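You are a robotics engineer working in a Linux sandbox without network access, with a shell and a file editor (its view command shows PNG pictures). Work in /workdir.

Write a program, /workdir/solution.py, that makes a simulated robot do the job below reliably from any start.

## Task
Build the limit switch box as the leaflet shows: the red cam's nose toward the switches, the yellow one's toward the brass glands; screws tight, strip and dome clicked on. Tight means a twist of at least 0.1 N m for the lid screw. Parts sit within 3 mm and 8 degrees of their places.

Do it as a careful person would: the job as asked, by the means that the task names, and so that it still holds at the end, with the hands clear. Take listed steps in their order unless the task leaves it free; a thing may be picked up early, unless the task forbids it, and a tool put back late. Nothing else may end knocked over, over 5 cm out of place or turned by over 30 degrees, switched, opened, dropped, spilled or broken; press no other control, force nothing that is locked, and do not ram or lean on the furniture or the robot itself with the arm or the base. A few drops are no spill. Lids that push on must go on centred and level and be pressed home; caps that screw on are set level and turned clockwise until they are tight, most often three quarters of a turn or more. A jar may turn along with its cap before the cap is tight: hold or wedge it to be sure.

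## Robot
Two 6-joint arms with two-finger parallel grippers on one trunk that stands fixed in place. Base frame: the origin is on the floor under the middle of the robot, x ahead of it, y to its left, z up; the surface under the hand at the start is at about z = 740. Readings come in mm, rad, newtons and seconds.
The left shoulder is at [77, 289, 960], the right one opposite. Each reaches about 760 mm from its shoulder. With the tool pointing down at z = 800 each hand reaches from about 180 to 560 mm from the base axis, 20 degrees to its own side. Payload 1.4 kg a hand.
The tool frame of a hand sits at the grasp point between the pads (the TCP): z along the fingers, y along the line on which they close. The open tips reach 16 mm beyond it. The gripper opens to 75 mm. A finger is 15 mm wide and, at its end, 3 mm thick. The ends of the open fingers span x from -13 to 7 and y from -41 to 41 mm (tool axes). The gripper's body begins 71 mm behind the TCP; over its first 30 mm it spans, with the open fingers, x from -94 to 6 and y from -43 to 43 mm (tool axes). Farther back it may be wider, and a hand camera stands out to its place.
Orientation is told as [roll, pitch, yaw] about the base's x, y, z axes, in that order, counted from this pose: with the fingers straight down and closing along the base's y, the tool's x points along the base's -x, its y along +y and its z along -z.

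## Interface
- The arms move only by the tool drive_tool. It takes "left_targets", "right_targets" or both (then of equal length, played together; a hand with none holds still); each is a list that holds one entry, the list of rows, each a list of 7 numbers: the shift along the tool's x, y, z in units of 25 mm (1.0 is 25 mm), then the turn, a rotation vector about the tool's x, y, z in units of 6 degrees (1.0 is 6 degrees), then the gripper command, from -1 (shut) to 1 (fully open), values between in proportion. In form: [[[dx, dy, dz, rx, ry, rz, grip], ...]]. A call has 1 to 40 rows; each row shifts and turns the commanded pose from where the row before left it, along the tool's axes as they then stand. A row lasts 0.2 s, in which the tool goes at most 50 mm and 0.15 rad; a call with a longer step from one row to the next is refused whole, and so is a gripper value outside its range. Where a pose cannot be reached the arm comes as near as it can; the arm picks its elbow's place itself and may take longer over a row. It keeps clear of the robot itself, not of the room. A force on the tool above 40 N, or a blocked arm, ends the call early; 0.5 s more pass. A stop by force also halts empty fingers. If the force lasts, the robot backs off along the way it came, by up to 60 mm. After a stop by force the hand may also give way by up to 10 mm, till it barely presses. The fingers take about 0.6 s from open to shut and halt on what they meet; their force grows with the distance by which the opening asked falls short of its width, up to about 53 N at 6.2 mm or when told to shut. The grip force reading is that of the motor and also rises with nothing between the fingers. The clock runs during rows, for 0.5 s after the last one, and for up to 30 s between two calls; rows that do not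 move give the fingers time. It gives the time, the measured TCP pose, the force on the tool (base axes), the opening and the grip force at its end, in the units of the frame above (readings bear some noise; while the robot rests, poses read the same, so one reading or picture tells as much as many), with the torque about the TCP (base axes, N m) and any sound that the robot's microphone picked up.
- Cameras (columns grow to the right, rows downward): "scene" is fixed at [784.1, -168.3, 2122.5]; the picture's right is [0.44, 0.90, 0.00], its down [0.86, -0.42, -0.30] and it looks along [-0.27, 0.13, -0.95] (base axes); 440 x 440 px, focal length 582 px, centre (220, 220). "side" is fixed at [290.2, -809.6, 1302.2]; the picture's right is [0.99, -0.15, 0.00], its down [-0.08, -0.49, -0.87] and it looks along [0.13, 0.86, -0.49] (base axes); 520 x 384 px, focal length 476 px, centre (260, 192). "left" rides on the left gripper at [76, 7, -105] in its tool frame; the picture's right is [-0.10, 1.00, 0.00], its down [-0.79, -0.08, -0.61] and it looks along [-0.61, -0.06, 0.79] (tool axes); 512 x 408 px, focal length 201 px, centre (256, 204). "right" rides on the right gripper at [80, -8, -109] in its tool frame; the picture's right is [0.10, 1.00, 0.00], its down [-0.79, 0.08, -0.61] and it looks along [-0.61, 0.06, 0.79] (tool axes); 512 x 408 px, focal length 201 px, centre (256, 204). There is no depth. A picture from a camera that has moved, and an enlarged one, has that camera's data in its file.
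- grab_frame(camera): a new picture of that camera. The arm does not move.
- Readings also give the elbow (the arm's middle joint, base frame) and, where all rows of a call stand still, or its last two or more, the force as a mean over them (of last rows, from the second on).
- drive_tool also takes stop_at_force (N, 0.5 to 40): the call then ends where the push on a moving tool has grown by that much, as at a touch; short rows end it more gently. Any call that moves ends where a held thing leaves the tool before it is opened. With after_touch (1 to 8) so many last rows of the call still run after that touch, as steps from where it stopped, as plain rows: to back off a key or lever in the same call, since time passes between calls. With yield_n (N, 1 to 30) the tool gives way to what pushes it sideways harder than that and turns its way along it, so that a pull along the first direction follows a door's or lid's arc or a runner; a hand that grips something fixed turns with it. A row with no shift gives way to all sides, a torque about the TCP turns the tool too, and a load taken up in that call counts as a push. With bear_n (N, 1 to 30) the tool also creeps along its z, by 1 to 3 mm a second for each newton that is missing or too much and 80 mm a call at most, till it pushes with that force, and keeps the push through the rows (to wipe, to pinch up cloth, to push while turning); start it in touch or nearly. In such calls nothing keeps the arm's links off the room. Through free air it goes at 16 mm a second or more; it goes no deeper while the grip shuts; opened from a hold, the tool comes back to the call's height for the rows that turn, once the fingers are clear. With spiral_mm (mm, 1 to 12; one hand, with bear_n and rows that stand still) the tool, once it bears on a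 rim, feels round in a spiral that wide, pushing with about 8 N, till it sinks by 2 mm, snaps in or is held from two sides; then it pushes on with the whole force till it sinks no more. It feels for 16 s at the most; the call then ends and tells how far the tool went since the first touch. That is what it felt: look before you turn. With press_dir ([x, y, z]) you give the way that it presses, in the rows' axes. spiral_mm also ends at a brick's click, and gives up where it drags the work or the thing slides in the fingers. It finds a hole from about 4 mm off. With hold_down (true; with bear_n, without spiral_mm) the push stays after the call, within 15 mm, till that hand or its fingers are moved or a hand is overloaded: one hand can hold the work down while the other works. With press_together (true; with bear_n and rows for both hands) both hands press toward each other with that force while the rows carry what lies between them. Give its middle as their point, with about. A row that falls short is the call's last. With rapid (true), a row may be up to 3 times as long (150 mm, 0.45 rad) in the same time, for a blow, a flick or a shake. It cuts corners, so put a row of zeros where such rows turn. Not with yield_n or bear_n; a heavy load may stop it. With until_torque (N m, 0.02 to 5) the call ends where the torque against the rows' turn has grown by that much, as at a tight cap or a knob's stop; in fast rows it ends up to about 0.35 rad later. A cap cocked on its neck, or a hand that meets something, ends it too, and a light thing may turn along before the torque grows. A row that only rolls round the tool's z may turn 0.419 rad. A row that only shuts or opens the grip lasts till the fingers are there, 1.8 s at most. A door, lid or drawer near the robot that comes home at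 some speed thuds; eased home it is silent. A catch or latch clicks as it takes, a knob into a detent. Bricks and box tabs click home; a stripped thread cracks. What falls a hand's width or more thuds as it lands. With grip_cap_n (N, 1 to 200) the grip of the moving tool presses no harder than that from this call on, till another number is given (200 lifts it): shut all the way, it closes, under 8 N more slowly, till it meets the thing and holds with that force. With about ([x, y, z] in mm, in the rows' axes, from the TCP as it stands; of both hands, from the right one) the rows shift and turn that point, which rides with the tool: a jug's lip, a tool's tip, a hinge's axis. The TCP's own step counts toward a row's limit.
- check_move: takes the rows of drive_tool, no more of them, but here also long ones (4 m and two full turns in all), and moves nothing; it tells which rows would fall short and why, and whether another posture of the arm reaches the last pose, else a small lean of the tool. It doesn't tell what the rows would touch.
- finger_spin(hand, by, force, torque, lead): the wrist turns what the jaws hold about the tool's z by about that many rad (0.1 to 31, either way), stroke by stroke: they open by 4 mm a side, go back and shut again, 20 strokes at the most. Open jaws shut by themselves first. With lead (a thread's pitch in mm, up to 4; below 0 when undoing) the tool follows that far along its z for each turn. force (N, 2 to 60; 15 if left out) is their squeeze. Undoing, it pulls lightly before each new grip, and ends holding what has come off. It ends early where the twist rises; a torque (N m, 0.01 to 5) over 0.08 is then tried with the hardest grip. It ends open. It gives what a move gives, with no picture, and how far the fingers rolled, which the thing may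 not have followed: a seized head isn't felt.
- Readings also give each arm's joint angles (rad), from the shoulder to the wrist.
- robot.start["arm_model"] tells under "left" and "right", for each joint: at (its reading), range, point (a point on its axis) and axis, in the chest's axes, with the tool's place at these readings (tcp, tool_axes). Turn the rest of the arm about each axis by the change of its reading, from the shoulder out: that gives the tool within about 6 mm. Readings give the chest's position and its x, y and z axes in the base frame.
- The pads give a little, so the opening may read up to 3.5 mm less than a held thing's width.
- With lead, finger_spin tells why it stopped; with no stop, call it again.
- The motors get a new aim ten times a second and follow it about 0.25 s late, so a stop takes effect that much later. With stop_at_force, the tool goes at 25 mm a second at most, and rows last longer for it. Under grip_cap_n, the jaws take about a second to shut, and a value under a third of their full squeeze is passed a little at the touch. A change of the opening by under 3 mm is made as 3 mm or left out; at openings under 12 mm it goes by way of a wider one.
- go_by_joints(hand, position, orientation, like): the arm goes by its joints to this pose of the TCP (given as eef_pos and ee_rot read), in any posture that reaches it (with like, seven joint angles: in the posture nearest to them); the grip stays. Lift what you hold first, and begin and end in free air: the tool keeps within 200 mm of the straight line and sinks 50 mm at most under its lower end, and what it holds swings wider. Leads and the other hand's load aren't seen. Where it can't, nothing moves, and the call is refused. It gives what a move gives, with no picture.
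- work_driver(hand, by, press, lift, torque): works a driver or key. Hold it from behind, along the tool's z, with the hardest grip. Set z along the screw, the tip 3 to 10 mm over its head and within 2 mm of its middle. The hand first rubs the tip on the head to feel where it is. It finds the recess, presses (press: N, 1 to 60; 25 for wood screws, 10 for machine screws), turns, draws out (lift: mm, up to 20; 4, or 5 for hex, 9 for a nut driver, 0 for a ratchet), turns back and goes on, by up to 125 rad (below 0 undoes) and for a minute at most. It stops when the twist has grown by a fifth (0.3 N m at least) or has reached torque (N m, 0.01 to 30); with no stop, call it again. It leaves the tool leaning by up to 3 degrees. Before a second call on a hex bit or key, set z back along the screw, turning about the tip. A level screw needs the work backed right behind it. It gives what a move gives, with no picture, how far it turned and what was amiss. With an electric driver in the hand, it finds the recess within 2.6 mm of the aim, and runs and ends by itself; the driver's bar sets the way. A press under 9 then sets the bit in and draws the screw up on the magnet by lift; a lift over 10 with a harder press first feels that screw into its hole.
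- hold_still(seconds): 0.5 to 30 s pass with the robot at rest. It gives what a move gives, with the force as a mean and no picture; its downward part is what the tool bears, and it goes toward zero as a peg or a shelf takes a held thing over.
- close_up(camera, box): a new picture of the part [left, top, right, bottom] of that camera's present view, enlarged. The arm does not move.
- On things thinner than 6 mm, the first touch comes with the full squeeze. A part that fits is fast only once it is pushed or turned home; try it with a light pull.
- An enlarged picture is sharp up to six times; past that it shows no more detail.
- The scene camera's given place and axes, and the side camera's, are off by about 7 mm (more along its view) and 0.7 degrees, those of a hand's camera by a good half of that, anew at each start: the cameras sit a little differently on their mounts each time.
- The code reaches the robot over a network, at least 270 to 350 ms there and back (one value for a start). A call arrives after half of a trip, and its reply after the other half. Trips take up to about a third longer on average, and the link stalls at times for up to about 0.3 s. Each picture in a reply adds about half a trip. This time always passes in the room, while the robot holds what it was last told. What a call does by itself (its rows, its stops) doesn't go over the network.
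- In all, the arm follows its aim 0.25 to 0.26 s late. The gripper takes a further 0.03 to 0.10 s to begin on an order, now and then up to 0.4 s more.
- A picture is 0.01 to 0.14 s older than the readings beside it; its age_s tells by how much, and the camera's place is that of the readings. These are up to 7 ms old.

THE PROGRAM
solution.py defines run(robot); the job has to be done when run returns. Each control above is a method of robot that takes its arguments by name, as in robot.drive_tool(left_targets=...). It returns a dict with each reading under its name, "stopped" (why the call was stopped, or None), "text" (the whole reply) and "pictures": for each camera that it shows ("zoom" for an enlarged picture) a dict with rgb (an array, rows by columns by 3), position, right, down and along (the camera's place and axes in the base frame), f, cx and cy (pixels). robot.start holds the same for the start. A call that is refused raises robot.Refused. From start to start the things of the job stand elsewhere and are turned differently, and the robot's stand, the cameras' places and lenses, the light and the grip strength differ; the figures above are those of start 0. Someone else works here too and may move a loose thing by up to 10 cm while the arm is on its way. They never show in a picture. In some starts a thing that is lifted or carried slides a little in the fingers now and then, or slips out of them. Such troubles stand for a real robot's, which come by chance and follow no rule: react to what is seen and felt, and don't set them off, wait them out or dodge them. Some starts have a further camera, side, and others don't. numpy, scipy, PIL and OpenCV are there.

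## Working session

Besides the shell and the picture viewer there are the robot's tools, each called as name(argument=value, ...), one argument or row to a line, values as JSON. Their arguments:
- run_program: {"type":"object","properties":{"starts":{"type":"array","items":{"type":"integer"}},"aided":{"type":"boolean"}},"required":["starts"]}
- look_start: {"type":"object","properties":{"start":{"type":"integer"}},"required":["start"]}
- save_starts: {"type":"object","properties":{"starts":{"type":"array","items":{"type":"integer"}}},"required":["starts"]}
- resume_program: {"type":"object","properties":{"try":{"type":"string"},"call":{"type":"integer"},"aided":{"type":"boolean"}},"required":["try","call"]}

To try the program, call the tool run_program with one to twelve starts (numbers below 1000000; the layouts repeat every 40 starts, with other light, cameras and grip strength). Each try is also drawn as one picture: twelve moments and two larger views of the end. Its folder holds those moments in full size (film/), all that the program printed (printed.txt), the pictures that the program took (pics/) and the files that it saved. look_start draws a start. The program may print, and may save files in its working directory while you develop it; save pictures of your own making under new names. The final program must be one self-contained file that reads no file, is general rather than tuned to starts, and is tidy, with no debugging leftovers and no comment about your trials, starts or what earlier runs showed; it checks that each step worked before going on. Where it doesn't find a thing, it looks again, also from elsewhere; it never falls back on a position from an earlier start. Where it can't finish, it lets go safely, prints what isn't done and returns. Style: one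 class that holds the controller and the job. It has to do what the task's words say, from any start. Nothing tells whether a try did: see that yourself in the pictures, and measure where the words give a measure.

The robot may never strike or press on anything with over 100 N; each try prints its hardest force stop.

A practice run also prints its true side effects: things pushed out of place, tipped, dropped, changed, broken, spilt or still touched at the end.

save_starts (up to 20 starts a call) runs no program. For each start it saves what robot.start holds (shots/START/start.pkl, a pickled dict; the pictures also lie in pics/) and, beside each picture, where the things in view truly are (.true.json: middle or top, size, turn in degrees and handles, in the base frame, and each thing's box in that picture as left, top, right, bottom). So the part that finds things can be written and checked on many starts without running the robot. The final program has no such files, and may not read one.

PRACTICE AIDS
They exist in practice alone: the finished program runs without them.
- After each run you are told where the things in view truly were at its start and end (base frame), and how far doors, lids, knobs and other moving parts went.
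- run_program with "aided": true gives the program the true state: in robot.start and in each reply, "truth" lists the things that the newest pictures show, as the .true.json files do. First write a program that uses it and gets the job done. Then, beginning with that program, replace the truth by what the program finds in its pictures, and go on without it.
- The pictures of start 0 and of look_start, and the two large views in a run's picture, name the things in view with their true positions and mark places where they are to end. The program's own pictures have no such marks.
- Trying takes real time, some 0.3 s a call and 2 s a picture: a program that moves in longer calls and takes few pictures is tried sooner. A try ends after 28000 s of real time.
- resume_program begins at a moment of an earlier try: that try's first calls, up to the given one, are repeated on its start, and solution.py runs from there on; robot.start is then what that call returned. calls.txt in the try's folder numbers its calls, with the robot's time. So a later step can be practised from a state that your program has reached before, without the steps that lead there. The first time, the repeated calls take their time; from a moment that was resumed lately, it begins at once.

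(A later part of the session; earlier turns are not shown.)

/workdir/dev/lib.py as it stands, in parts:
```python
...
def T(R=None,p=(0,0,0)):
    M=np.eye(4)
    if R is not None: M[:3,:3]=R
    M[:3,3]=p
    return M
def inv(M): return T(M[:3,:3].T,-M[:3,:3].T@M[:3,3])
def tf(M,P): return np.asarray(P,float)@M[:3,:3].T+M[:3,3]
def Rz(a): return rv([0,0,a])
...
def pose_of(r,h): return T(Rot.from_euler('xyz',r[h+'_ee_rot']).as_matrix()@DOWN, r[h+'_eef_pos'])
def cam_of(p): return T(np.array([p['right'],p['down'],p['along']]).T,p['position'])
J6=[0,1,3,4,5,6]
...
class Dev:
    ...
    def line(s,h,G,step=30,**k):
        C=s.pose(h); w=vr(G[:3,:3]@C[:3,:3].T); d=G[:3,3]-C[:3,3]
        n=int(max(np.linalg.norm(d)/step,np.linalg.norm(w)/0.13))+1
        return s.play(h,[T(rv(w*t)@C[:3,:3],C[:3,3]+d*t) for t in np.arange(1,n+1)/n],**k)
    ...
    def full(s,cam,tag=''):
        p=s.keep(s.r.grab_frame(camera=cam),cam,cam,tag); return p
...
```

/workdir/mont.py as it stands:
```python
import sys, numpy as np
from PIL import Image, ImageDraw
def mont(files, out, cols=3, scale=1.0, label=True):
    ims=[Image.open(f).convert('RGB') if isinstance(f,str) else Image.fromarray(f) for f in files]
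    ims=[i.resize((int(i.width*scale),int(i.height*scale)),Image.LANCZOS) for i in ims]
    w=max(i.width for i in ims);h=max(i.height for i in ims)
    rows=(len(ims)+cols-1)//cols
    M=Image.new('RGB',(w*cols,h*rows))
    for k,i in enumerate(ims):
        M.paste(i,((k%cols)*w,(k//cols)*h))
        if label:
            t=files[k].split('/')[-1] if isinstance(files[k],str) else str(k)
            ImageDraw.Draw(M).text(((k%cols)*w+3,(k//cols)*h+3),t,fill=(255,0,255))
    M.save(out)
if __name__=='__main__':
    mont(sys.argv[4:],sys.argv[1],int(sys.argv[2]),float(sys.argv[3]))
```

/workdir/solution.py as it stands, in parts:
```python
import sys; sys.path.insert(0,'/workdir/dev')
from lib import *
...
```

View /tmp/a.png

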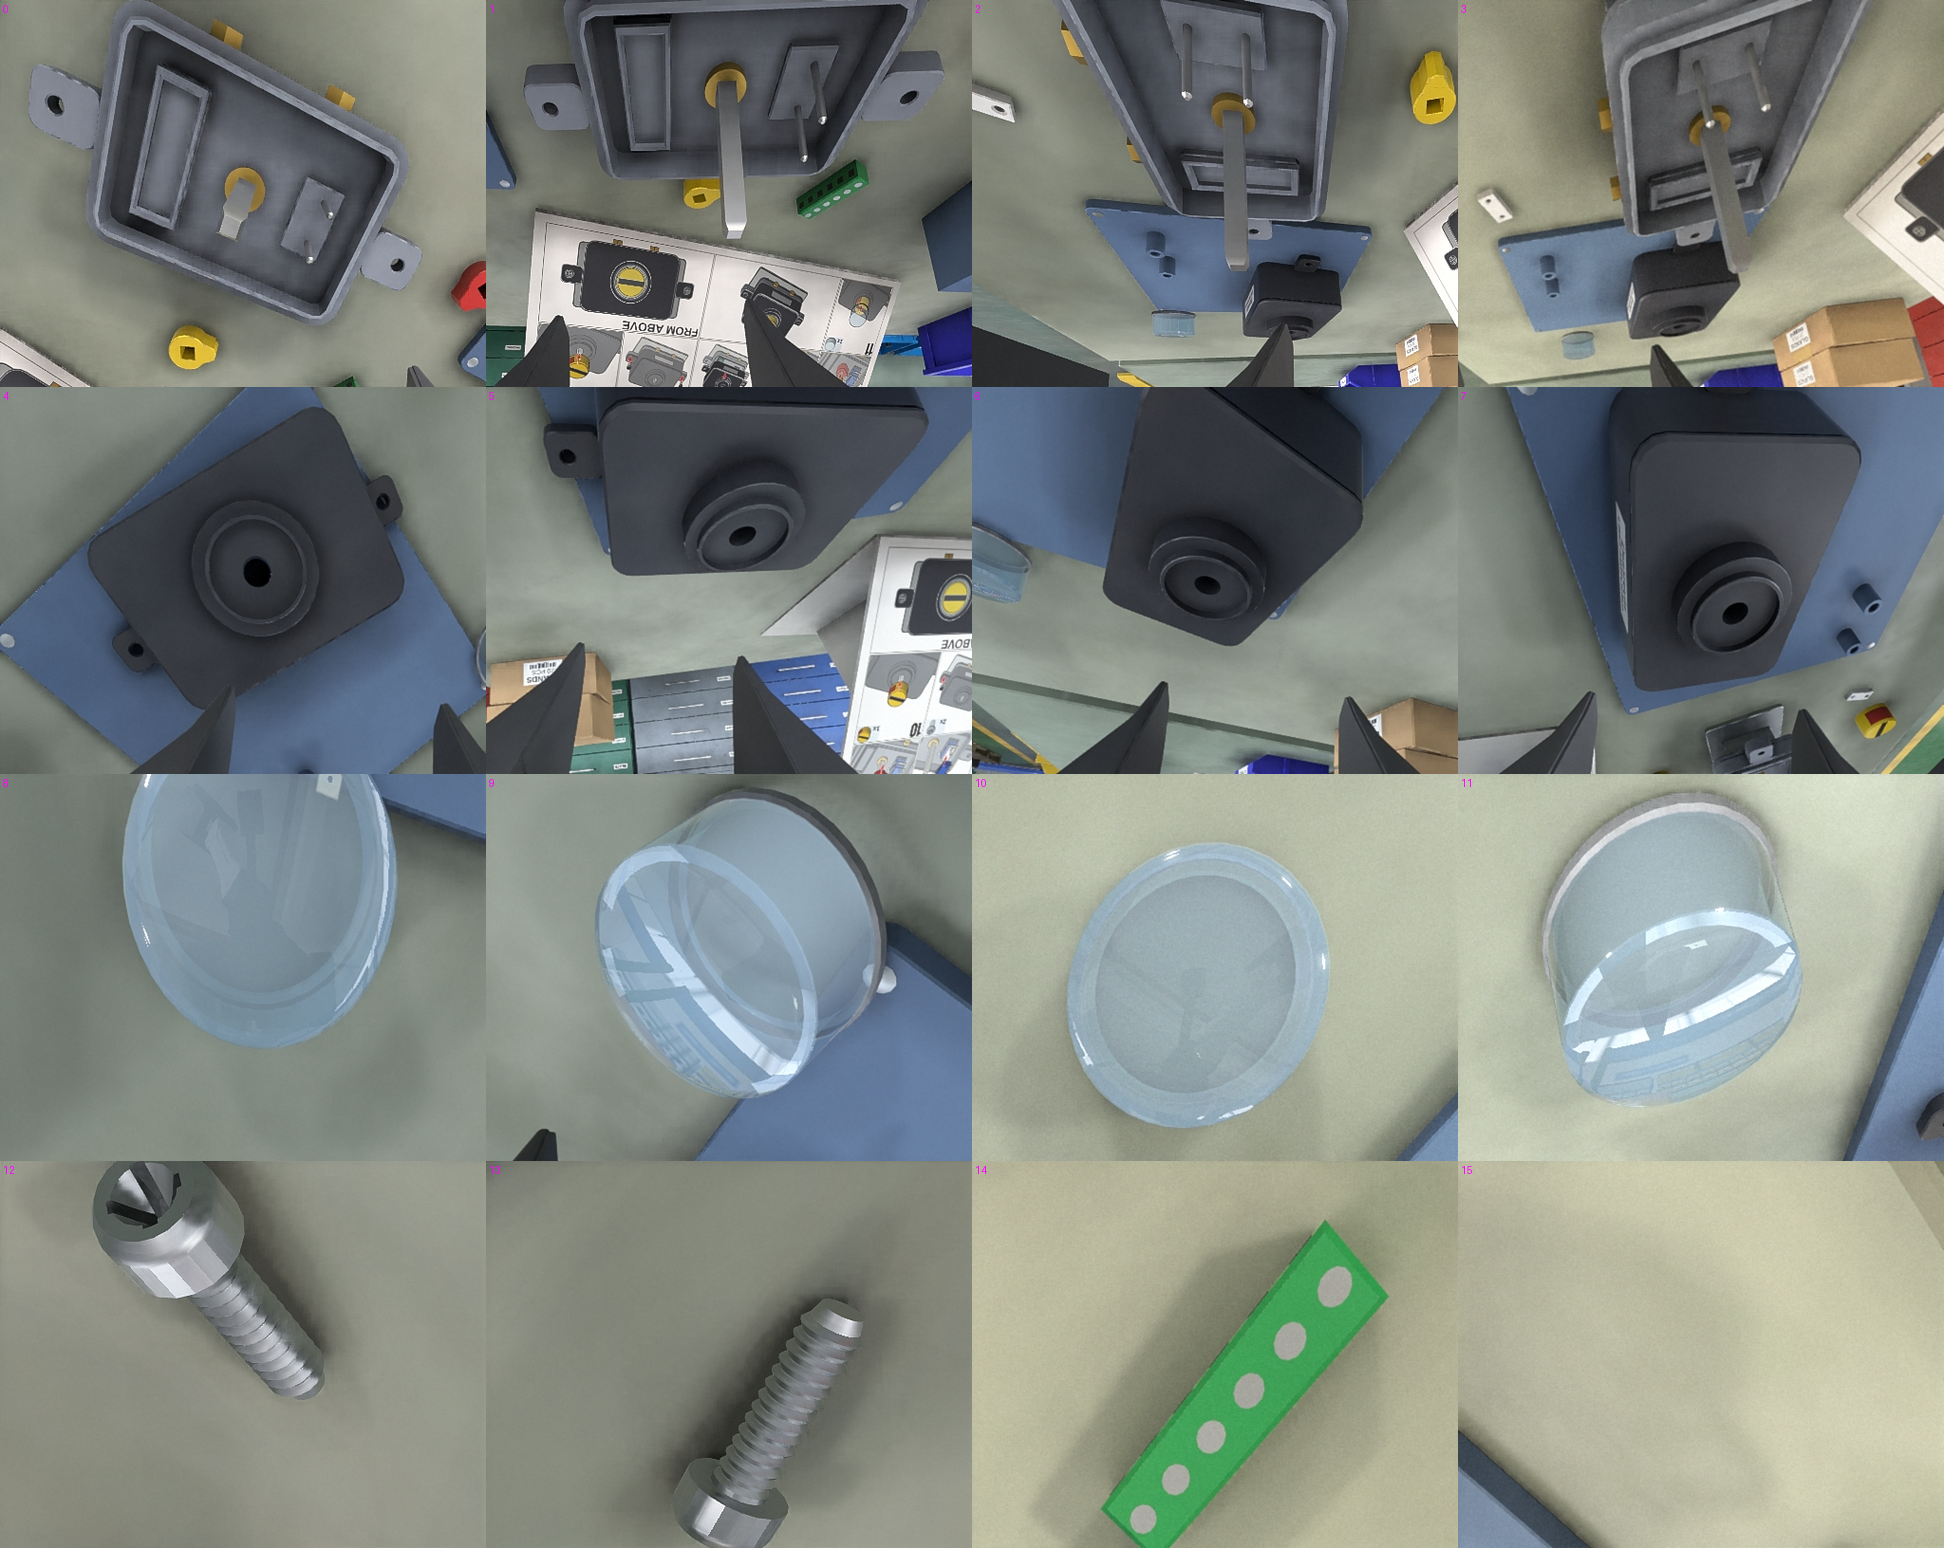

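```bash
cd /workdir
cat > dev/viz.py <<'EOF'
import numpy as np, cv2
from lib import *
def rectify(p,C,O,U,V,ur,vr_,s=6,grid=10):
    """C: camera pose in object frame; plane O+u U+v V; v up"""
    u=np.arange(ur[0]*s,ur[1]*s)/s; v=np.arange(vr_[1]*s,vr_[0]*s,-1)/s
    X=np.array(O,float)+u[None,:,None]*np.array(U,float)+v[:,None,None]*np.array(V,float)
    x=tf(inv(C),X); m=(x[...,:2]/x[...,2:]*p['f']+[p['cx']-.5,p['cy']-.5]).astype(np.float32)
    im=cv2.remap(p['rgb'],m[...,0],m[...,1],cv2.INTER_CUBIC)
    o=im.copy()
    for g in range(int(np.ceil(ur[0]/grid))*grid,int(ur[1]),grid):
        c=int((g-ur[0])*s); cv2.line(o,(c,0),(c,im.shape[0]),(255,255,0),1); cv2.putText(im,str(g),(c+1,10),0,.35,(255,0,0)); cv2.putText(o,str(g),(c+1,10),0,.35,(255,0,0))
    for g in range(int(np.ceil(vr_[0]/grid))*grid,int(vr_[1]),grid):
        r=int((vr_[1]-g)*s); cv2.line(o,(0,r),(im.shape[1],r),(255,255,0),1); cv2.putText(im,str(g),(0,r-1),0,.35,(255,0,0)); cv2.putText(o,str(g),(0,r-1),0,.35,(255,0,0))
    return cv2.addWeighted(im,.75,o,.25,0)
EOF
python3 - <<'EOF'
import sys; sys.path[:0]=['dev']
from viz import *
from mont import mont
S,st=pickle.load(open('runs/006_start35/shots.pkl','rb'))
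B=T(Rz(np.radians(-4)),[472.2,49.5,740])
sc,si=S[-2],S[-1]
a=rectify(sc,inv(B)@cam_of(sc),[0,0,55],[1,0,0],[0,1,0],(-100,100),(-65,65),4.5)
b=rectify(si,inv(B)@cam_of(si),[0,0,0],[1,0,0],[0,0,1],(-100,100),(-20,130),4.5)
S,st=pickle.load(open('runs/006_start7/shots.pkl','rb'))
B=T(Rz(np.radians(-20)),[474.8,46.3,740])
c=rectify(S[12],inv(B)@cam_of(S[12]),[0,0,55],[1,0,0],[0,1,0],(-100,100),(-65,65),4.5)
mont([a,b,c,cv2.resize(S[-1]['rgb'],None,fx=1.7,fy=1.7,interpolation=cv2.INTER_CUBIC)],'/tmp/a.png',2,1)
EOF
```

```text
(no output)
```

View /tmp/a.png

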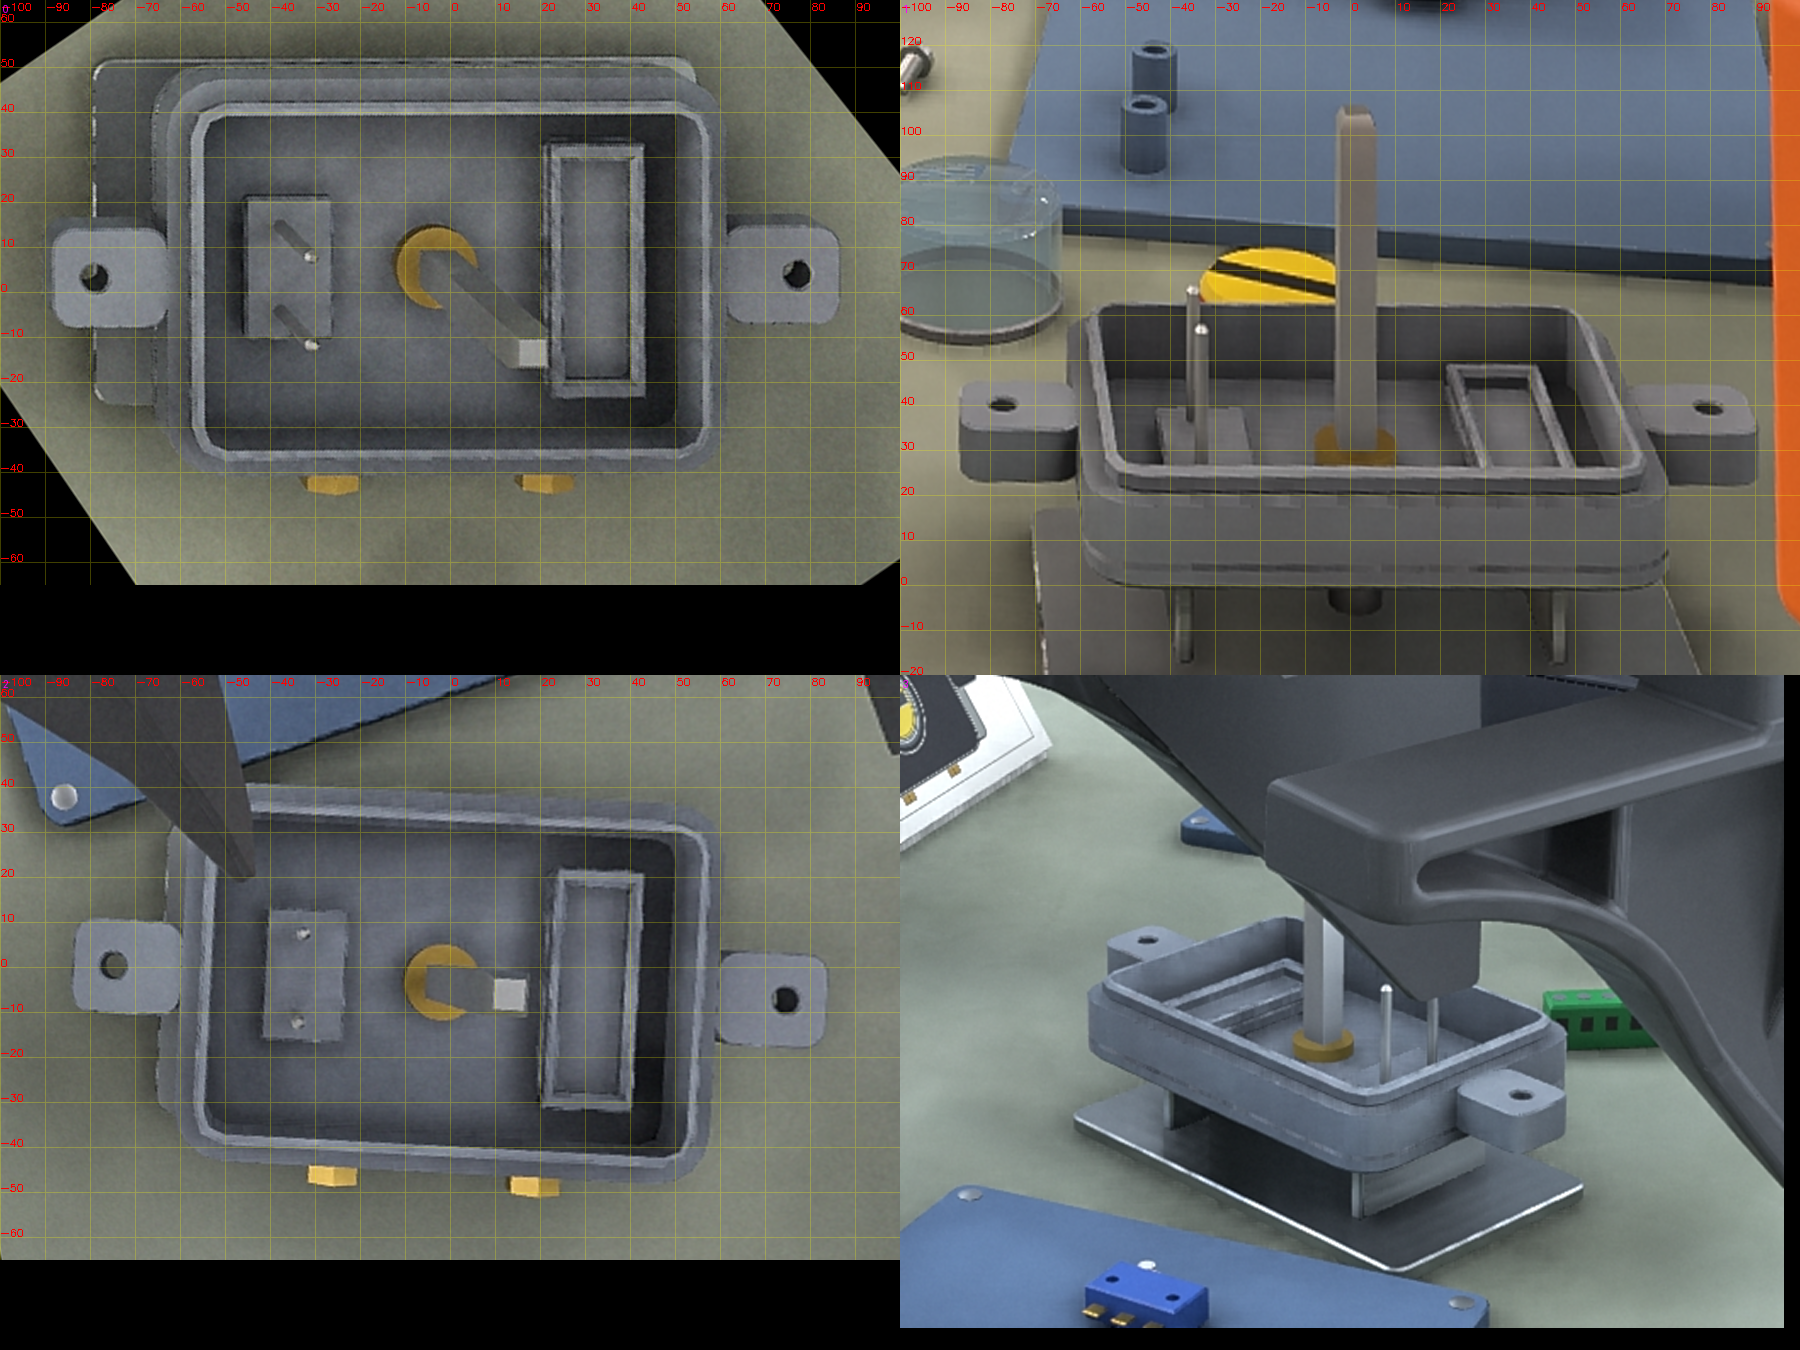

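```bash
cd /workdir; mkdir -p src; cat > src/a_geometry.py <<'EOF'
import numpy as np
import cv2

UP = np.array([0.0, 0.0, 1.0])
DOWN = np.diag([-1.0, 1.0, -1.0])       # tool axes with the fingers straight down


# ---------------------------------------------------------------- poses

def rot(vector):
    return cv2.Rodrigues(np.asarray(vector, float))[0]


def rot_x(degrees):
    return rot([np.radians(degrees), 0, 0])


def rot_y(degrees):
    return rot([0, np.radians(degrees), 0])


def rot_z(degrees):
    return rot([0, 0, np.radians(degrees)])


def rotvec(R):
    """Rotation vector of a rotation matrix."""
    w = np.array([R[2, 1] - R[1, 2], R[0, 2] - R[2, 0], R[1, 0] - R[0, 1]]) / 2
    sine, cosine = np.linalg.norm(w), (np.trace(R[:3, :3]) - 1) / 2
    if cosine < -0.99:
        return cv2.Rodrigues(np.ascontiguousarray(R[:3, :3]))[0].ravel()
    return w * (np.arctan2(sine, cosine) / sine if sine > 1e-9 else 1.0)


def pose(R=None, at=(0, 0, 0)):
    X = np.eye(4)
    if R is not None:
        X[:3, :3] = R
    X[:3, 3] = at
    return X


def inverse(X):
    return pose(X[:3, :3].T, -X[:3, :3].T @ X[:3, 3])


def apply(X, points):
    return np.asarray(points, float) @ X[:3, :3].T + X[:3, 3]


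def shifted(X, by):
    return pose(X[:3, :3], X[:3, 3] + by)


def nudged(X, step):
    """X shifted by step[:3] and turned about its own origin by step[3:], in the outer axes."""
    return pose(rot(step[3:]) @ X[:3, :3], X[:3, 3] + step[:3])


def gap(X, Y):
    """The step that nudges X into Y."""
    return np.r_[Y[:3, 3] - X[:3, 3], rotvec(Y[:3, :3] @ X[:3, :3].T)]


def unit(v):
    v = np.asarray(v, float)
    return v / np.maximum(np.linalg.norm(v, axis=-1, keepdims=True), 1e-12)


def cross(a, b):
    return np.stack([a[..., 1] * b[..., 2] - a[..., 2] * b[..., 1],
                     a[..., 2] * b[..., 0] - a[..., 0] * b[..., 2],
                     a[..., 0] * b[..., 1] - a[..., 1] * b[..., 0]], -1)


def angle(a, b):
    """Angle between two directions, in degrees."""
    return float(np.degrees(np.arccos(np.clip(unit(a) @ unit(b), -1, 1))))


def swing(a, b):
    """The shortest rotation that takes direction a to direction b."""
    axis = cross(unit(a), unit(b))
    if np.linalg.norm(axis) < 1e-9:
        axis = cross(unit(a), unit([0.3, 0.5, 0.7]))
    return rot(unit(axis) * np.radians(angle(a, b)))


def heading(X):
    return float(np.degrees(np.arctan2(X[1, 0], X[0, 0])))


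# ---------------------------------------------------------------- shapes

def ring(radius, x=0.0, y=0.0, n=24):
    a = np.arange(n) * 2 * np.pi / n
    return np.c_[x + radius * np.cos(a), y + radius * np.sin(a)]


def rect(half_x, half_y, x=0.0, y=0.0, corner=0.0, n=5):
    signs = [(1, 1), (-1, 1), (-1, -1), (1, -1)]
    if corner == 0:
        return np.array(signs) * [half_x, half_y] + [x, y]
    points = []
    for k, (sx, sy) in enumerate(signs):
        a = (k + np.linspace(0, 1, n)) * np.pi / 2
        points.append(np.c_[x + sx * (half_x - corner) + corner * np.cos(a),
                            y + sy * (half_y - corner) + corner * np.sin(a)])
    return np.vstack(points)


def loft(*levels, at=None, weight=1.0, solid=True):
    """A body through (outline, height) levels: its faces and its edges.

    An edge is a row of its two ends, the normals of its two faces, and a weight.
    """
    V = np.array([np.c_[outline, np.full(len(outline), z)] for outline, z in levels])
    top = np.tile(UP, (1, V.shape[1], 1))
    W = np.roll(V, -1, 1)
    N = unit(cross(W[1:] - V[:-1], V[1:] - W[:-1]))
    faces = [np.stack([V[:-1], W[:-1], W[1:], V[1:]], 2).reshape(-1, 4, 3)]
    for outline in (V[0, ::-1], V[-1]):
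        middle = np.broadcast_to(outline.mean(0), outline.shape)
        fan = np.stack([middle, outline, np.roll(outline, -1, 0), np.roll(outline, -2, 0)], 1)
        faces.append(fan[::2] if len(outline) > 4 else outline[None])
    around = np.stack([V, W, np.vstack([-top, N]), np.vstack([N, top])], 2).reshape(-1, 4, 3)
    upward = np.stack([V[:-1], V[1:], np.roll(N, 1, 1), N], 2).reshape(-1, 4, 3)
    body = np.vstack(faces)[:None if solid else 0], np.vstack([around, upward])
    return placed(body + (np.full(len(body[1]), weight),), at)


def prism(outline, low, high, **options):
    return loft((outline, low), (outline, high), **options)


def turned(*profile, x=0.0, y=0.0, n=32, **options):
    """A body of revolution through (radius, height) pairs."""
    return loft(*[(ring(radius, x, y, n), z) for radius, z in profile], **options)


def mark(outline, z, at=None, weight=1.0, closed=True):
    """An outline drawn on a face that looks along z: a hole's mouth, a stripe, a label."""
    V = np.c_[outline, np.full(len(outline), z)]
    normal = np.broadcast_to(UP, V.shape)
    edges = np.stack([V, np.roll(V, -1, 0), normal, 0 * normal], 1)[:None if closed else -1]
    return placed((np.zeros((0, 4, 3)), edges, np.full(len(edges), weight)), at)


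def placed(body, at):
    if at is None:
        return body
    faces, edges, weights = body
    edges = edges @ at[:3, :3].T
    edges[:, :2] += at[:3, 3]
    return apply(at, faces), edges, weights


def shape(bodies, spacing, layout=None):
    """Joins bodies and spreads points along their edges, about spacing apart."""
    faces, edges, weights = (np.concatenate(column) for column in zip(*bodies))
    if layout is None:
        length = np.linalg.norm(edges[:, 1] - edges[:, 0], axis=1) * (weights > 0)
        ends = np.cumsum(length)
        along = np.arange(spacing / 2, ends[-1], spacing)
        index = np.searchsorted(ends, along)
        layout = index, np.clip(1 - (ends[index] - along) / length[index], 0.02, 0.98)[:, None]
    index, t = layout
    a, b, n1, n2 = edges[index].transpose(1, 0, 2)
    return dict(faces=faces, point=a + t * (b - a), tangent=unit(b - a), n1=n1, n2=n2,
                sharp=(n1 * n2).sum(1) < 0.8, weight=weights[index], layout=layout,
                corners=np.unique(faces.reshape(-1, 3).round(1), axis=0))


# ---------------------------------------------------------------- pictures

def make_view(picture, camera):
    """A picture with its camera's pose; blockers are faces known to stand in the way."""
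    image = np.log(picture['rgb'].astype(np.float32) + 12)
    return dict(rgb=picture['rgb'], image=image, blurred={}, camera=camera, f=picture['f'],
                centre=np.array([picture['cx'], picture['cy']]) - 0.5, blockers=np.zeros((0, 4, 3)))


def project(view, points):
    local = apply(inverse(view['camera']), points)
    return local[..., :2] / np.maximum(local[..., 2:], 1.0) * view['f'] + view['centre']


def rays(view, pixels):
    flat = (np.asarray(pixels, float) - view['centre']) / view['f']
    return np.concatenate([flat, np.ones_like(flat[..., :1])], -1) @ view['camera'][:3, :3].T


def on_level(view, pixels, z):
    """Where the rays through these pixels meet the level z."""
    eye, along = view['camera'][:3, 3], rays(view, pixels)
    return eye + along * ((z - eye[2]) / np.minimum(along[..., 2], -1e-3))[..., None]


def in_frame(view, pixels, margin=0):
    height, width = view['rgb'].shape[:2]
    return ((pixels >= margin) & (pixels <= [width - 1 - margin, height - 1 - margin])).all(-1)


def hidden(points, faces, eye):
    """Which points have one of the faces between them and the eye."""
    F = faces - eye
    normal = unit(cross(F[:, 2] - F[:, 0], F[:, 3] - F[:, 1]))
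    offset = (normal * F[:, 0]).sum(1)
    front = offset < -1e-6
    F, normal, offset = F[front], normal[front], offset[front]
    P = (points - eye).astype(np.float32)
    inside = P @ normal.T.astype(np.float32) < (offset - 0.12).astype(np.float32)
    for k in range(4):
        inside &= P @ cross(F[:, k], F[:, (k + 1) % 4]).T.astype(np.float32) <= 0
    return inside.any(1)


def visible_edges(model, X, view, limit=700):
    """Indices of the model's edge points that the view shows, with the model at X."""
    eye = apply(inverse(X), view['camera'][:3, 3])
    toward = unit(eye - model['point'])
    one, two = (toward * model['n1']).sum(1), (toward * model['n2']).sum(1)
    outline = (one > 0) != (two > 0)
    index = np.flatnonzero((outline | model['sharp']) & (np.maximum(one, two) > np.where(model['sharp'], 0.08, 0)))
    index = index[in_frame(view, project(view, apply(X, model['point'][index])), 3)]
    index = index[::len(index) // (2 * limit) + 1]
    faces = np.vstack([model['faces'], apply(inverse(X), view['blockers'])])
    return index[~hidden(model['point'][index], faces, eye)]


def find_steps(view, pixels, normals, reach, keep=4):
    """The strongest steps in colour across each pixel, within reach: their offsets and strengths."""
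    pitch = max(1, int(round(reach / 9)))
    if pitch not in view['blurred']:
        view['blurred'][pitch] = cv2.GaussianBlur(view['image'], (0, 0), 0.55 * pitch)
    count = int(np.ceil(reach / pitch)) + 2
    line = pixels[:, None] + np.arange(-count, count + 1)[:, None] * pitch * normals[:, None]
    side = normals[:, None, ::-1] * [-1.5, 1.5] * pitch
    profile = sum(cv2.remap(view['blurred'][pitch], (line + k * side).astype(np.float32), None,
                            cv2.INTER_LINEAR, borderMode=cv2.BORDER_REPLICATE) for k in (-1, 0, 1)) / 3
    change = profile[:, 2:] - profile[:, :-2]
    grey = change.mean(2, keepdims=True)
    slope = np.sqrt(grey[..., 0] ** 2 + 1.5 * ((change - grey) ** 2).sum(2))
    before, here, after = slope[:, :-2], slope[:, 1:-1], slope[:, 2:]
    peak = np.where((here > before) & (here >= after), here, 0)
    where = np.arange(2 - count, count - 1) + 0.5 * (before - after) / np.minimum(before - 2 * here + after, -1e-6)
    best = np.argsort(-peak, 1)[:, :keep]
    peak, where = np.take_along_axis(peak, best, 1), np.take_along_axis(where, best, 1)
    return np.where(peak > 0, where, 0) * pitch, peak ** 2 / (peak ** 2 + 0.07 ** 2)


def match_edges(model, X, view, reach, limit=700):
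    """Pairs the model's visible edge points with steps in the picture up to reach mm away."""
    index = visible_edges(model, X, view, limit)
    if len(index) < 4:
        return None
    points = apply(X, model['point'][index])
    pixels = project(view, points)
    along = project(view, points + model['tangent'][index] @ X[:3, :3].T * 0.1) - pixels
    normals = unit(along)[:, ::-1] * [-1, 1]
    scale = view['f'] / np.median(apply(inverse(view['camera']), points)[:, 2])
    offsets, strength = find_steps(view, pixels, normals, max(reach * scale, 3))
    return dict(view=view, index=index, normals=normals, scale=scale, strength=strength,
                weight=model['weight'][index], steps=(pixels * normals).sum(1)[:, None] + offsets)


def edge_errors(match, points, width):
    """Per edge point: its error in mm, how far to trust it, and the error's slope along a shift."""
    view, normals = match['view'], match['normals']
    local = apply(inverse(view['camera']), points)
    flat = local[:, :2] / local[:, 2:]
    errors = (match['steps'] - ((flat * view['f'] + view['centre']) * normals).sum(1)[:, None]) / match['scale']
    width = max(width, 0.7 / match['scale'])
    likely = match['strength'] * np.exp(-0.5 * (errors / width) ** 2)
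    total = likely.sum(1) + 1e-9
    slope = np.c_[normals, -(normals * flat).sum(1)] * (view['f'] / match['scale'] / local[:, 2:])
    return ((likely * errors).sum(1) / total, total / (total + 0.15) * match['weight'] / width ** 2,
            slope @ view['camera'][:3, :3].T, likely.max(1))


def fit_pose(model, X, views, reach, fine=0.2, prior=None, limit=700):
    """Moves the model from X till its edges lie on those in the views.

    prior is a pose and a 6 x 6 firmness that holds the fit near it. Returns the pose, the share
    of the edges that found a match, and the firmness of the result.
    """
    middle = model['point'].mean(0)
    width, score, H = reach / 2, 0.0, np.zeros((6, 6))
    damping = np.diag([1, 1, 1] + 3 * [np.var(model['point'], 0).sum()])
    while True:
        matches = [m for m in (match_edges(model, X, v, 2.5 * width, limit) for v in views) if m]
        if not matches:
            return X, 0.0, np.zeros((6, 6))
        for shrink in (1.0, 0.85, 0.7, 0.6) if width > fine else (1.0,) * 4:
            H, g, found, count = np.zeros((6, 6)), np.zeros(6), 0.0, 0.0
            for match in matches:
                points = apply(X, model['point'][match['index']])
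                error, trust, slope, quality = edge_errors(match, points, max(width * shrink, fine))
                J = np.c_[slope, cross(points - X[:3, 3], slope)]
                trust = trust * min(1.0, 60 / len(trust))
                H += (J.T * trust) @ J
                g += (J.T * trust) @ error
                found += quality @ match['weight']
                count += match['weight'].sum()
            firm = H + damping * 0.02 / width ** 2
            if prior is not None:
                firm, g = firm + prior[1], g + prior[1] @ gap(X, prior[0])
            X, score = nudged(X, np.linalg.solve(firm, g)), found / count
        if width <= fine:
            return X, score, H
        width = max(width * 0.5, fine)
EOF
sed -i '/middle = model\[.point.\].mean(0)/d' src/a_geometry.py
cat > dev/pm.py <<'EOF'
# parametric model fitting (offline)
import sys; sys.path[:0]=['/workdir/src','/workdir/dev','/workdir']
from a_geometry import *
import pickle
from mont import mont
def camof(p): return pose(np.array([p['right'],p['down'],p['along']]).T,p['position'])
def ortho(X):
    u,s,v=np.linalg.svd(X[:3,:3]); return pose(u@v,X[:3,3])
def draw(model,X,v,s=2,crop=None):
    im=cv2.resize(v['rgb'],None,fx=s,fy=s,interpolation=cv2.INTER_CUBIC)
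    for m,x in (zip(model,X) if isinstance(model,list) else [(model,X)]):
        i=visible_edges(m,x,v,100000)
        for u in project(v,apply(x,m['point'][i])):
            cv2.circle(im,(int(((u[0]+.5)*s-.5)*16),int(((u[1]+.5)*s-.5)*16)),12,(255,0,255) ,-1,cv2.LINE_AA,4)
    return im
def refine(build,P,free,spacing,items,widths=(1.5,1,.7,.5,.35,.25,.2,.15),prior=1.0,verbose=True):
    """items: list of [X, [views]] ; each with its own free pose"""
    P=dict(P); P0=dict(P); n=len(free)
    for w in widths:
        M=shape(build(P),spacing); D=[]
        for k in free:
            Q=dict(P); Q[k]+=0.01; D.append((shape(build(Q),spacing,M['layout'])['point']-M['point'])/0.01)
        D=np.array(D)
        for rep in range(2):
            A=np.eye(n)*prior; b=prior*np.array([P0[k]-P[k] for k in free]); back=[]
            M=shape(build(P),spacing,M['layout'])
            for it in items:
                X=it[0]; H=np.zeros((6+n,6+n)); g=np.zeros(6+n)
                for v in it[1]:
                    m=match_edges(M,X,v,2.5*w,3000)
                    if not m: continue
                    pts=apply(X,M['point'][m['index']]); e,t,sl,q=edge_errors(m,pts,w)
                    J=np.c_[sl,cross(pts-X[:3,3],sl),np.einsum('kij,ij->ik',D[:,m['index']],sl@X[:3,:3])]
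                    H+=(J.T*t)@J; g+=(J.T*t)@e
                if len(it)>2: H[:6,:6]+=it[2][1]; g[:6]+=it[2][1]@gap(X,it[2][0])
                Hi=np.linalg.inv(H[:6,:6]+np.diag([1,1,1,300,300,300])*.02/w**2)
                A+=H[6:,6:]-H[6:,:6]@Hi@H[:6,6:]; b+=g[6:]-H[6:,:6]@Hi@g[:6]; back.append((Hi,H[:6,6:],g[:6]))
            d=np.linalg.solve(A,b)
            for k,x in zip(free,d): P[k]+=x
            for it,(Hi,B,g) in zip(items,back): it[0]=nudged(it[0],Hi@(g-B@d))
    if verbose: print({k:round(float(v),2) for k,v in P.items()})
    return P
EOF
cat > dev/fit_base.py <<'EOF'
from pm import *
P=dict(fx=67,fy=39,fz=3,fr=4,bx=62.5,by=43.5,br=12,b0=23,b1=47,lx=57.5,ly=39.5,lr=8,l1=51,ix=55,iy=37,ir=6,floor=33,
 e1=87.5,ey=11,er=4,e0=35,ez=47,hx=78.5,hr=3,padx=-35.5,padw=9.5,pady=15.5,padz=35,pinx=-34.5,piny=10,pinr=1.5,pinz=68,
 bushr=9,bushz=37,sh=4,shz=110,sht=3,top=113,px=34.5,pw=10.5,py=27.5,pz=38,piw=8,piy=25,gx=24,gz=35,gr=6.3,gy=49)
def build(P):
    globals().update(P)
    b=[prism(rect(fx,fy,corner=fr),0,fz),
       loft((rect(bx,by,corner=br),b0),(rect(bx,by,corner=br),b1),(rect(lx,ly,corner=lr),b1),(rect(lx,ly,corner=lr),l1),(rect(ix,iy,corner=ir),l1),(rect(ix,iy,corner=ir),floor)),
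       prism(rect(padw,pady,padx),floor,padz), turned((bushr,floor),(bushr,bushz)),
       loft((rect(sh,sh),bushz),(rect(sh,sh),shz),(rect(sht,sht),top)),
       loft((rect(pw,py,px),floor),(rect(pw,py,px),pz),(rect(piw,piy,px),pz),(rect(piw,piy,px),floor))]
    for s in(-1,1):
        b+=[prism(rect((e1-60)/2,ey,s*(e1+60)/2,corner=er),e0,ez),mark(ring(hr,s*hx),ez),
            turned((pinr,padz),(pinr,pinz-1.5),(pinr-1,pinz),x=pinx,y=s*piny,n=12),
            prism(ring(gr,n=6)@rot_z(30)[:2,:2],by,gy,at=pose(rot_x(90),[s*gx,0,gz]))]
    return b
def basepose(t): 
    R=rot_z(t['yaw']); return pose(R,np.array([*t['centre'][:2],740])+R@[0,2.5,0])
def search(M,X,v):
    best=None
    for d in ([0,0,0],[5,0,0],[-5,0,0],[0,5,0],[0,-5,0],[9,9,0],[-9,9,0],[9,-9,0],[-9,-9,0]):
        Y,s,H=fit_pose(M,shifted(X,v['camera'][:3,:3]@np.array(d,float)),[v],7,.6,limit=300)
        if best is None or s>best[1]: best=(Y,s)
    return best
if __name__=='__main__':
    M=shape(build(P),1.5); items=[]
    for run in ('006_start7','006_start35'):
        S,st=pickle.load(open(f'/workdir/runs/{run}/shots.pkl','rb'))
        X=basepose([t for t in st['truth'] if t['name']=='switch box base'][0])
        for p in S:
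            if p['tag']!='base' or p['cam'] not in('left','right'): continue
            v=make_view(p,ortho(camof(p))); v['p']=p; v['run']=run
            Y,s=search(M,X,v); items.append([Y,[v],s])
    sc=np.array([i.pop() for i in items]); print(np.round(sc,2))
    pickle.dump([(i[0],s) for i,s in zip(items,sc)],open('/tmp/base0.pkl','wb'))
    good=[i for i,s in zip(items,sc) if s>np.median(sc)]
    Q=refine(build,P,[k for k in P if k not in('e1','top')],1.5,good)
    pickle.dump(Q,open('/workdir/dev/base_P.pkl','wb'))
    M=shape(build(Q),1.5)
    mont([draw(M,i[0],i[1][0],1.8) for i in good[::9][:4]],'/tmp/a.png',2,1)
EOF
cd dev; time python3 fit_base.py
```

```text
[0.67 0.62 0.63 0.62 0.63 0.53 0.65 0.64 0.63 0.63 0.54 0.64 0.64 0.61
 0.64 0.6  0.52 0.57 0.63 0.63 0.65 0.63 0.59 0.64 0.61 0.62 0.6  0.54
 0.42 0.54 0.6  0.57 0.56 0.54 0.39 0.55 0.55 0.58 0.46 0.53 0.58 0.5
 0.53 0.43 0.52 0.55 0.6  0.6  0.6  0.59 0.54 0.58 0.59 0.58 0.6  0.57
 0.6  0.59 0.58 0.55 0.58 0.6  0.58 0.58 0.59 0.59 0.6  0.57 0.56 0.58
 0.57 0.6  0.6  0.63 0.6  0.57 0.57 0.56 0.49 0.42 0.29 0.37 0.39 0.35
 0.47 0.34 0.61 0.32 0.57 0.55 0.34 0.33 0.6  0.43 0.34 0.59 0.31 0.61
 0.5  0.37 0.37 0.39 0.47 0.4 ]
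{'fx': 70.16, 'fy': 40.16, 'fz': 0.18, 'fr': 5.42, 'bx': 62.21, 'by': 44.18, 'br': 12.3, 'b0': 27.97, 'b1': 44.63, 'lx': 57.45, 'ly': 39.36, 'lr': 8.37, 'l1': 49.15, 'ix': 55.01, 'iy': 36.97, 'ir': 5.63, 'floor': 32.7, 'e1': 87.5, 'ey': 10.86, 'er': 5.07, 'e0': 32.71, 'ez': 44.02, 'hx': 78.14, 'hr': 2.88, 'padx': -33.03, 'padw': 9.56, 'pady': 15.7, 'padz': 35.76, 'pinx': -35.0, 'piny': 9.56, 'pinr': 1.4, 'pinz': 66.81, 'bushr': 9.02, 'bushz': 36.35, 'sh': 4.03, 'shz': 106.0, 'sht': 2.69, 'top': 113.0, 'px': 34.86, 'pw': 9.11, 'py': 27.55, 'pz': 35.33, 'piw': 9.02, 'piy': 25.03, 'gx': 24.05, 'gz': 35.55, 'gr': 6.49, 'gy': 49.18}
real	0m40.673s
user	0m53.007s
sys	0m1.458s
```

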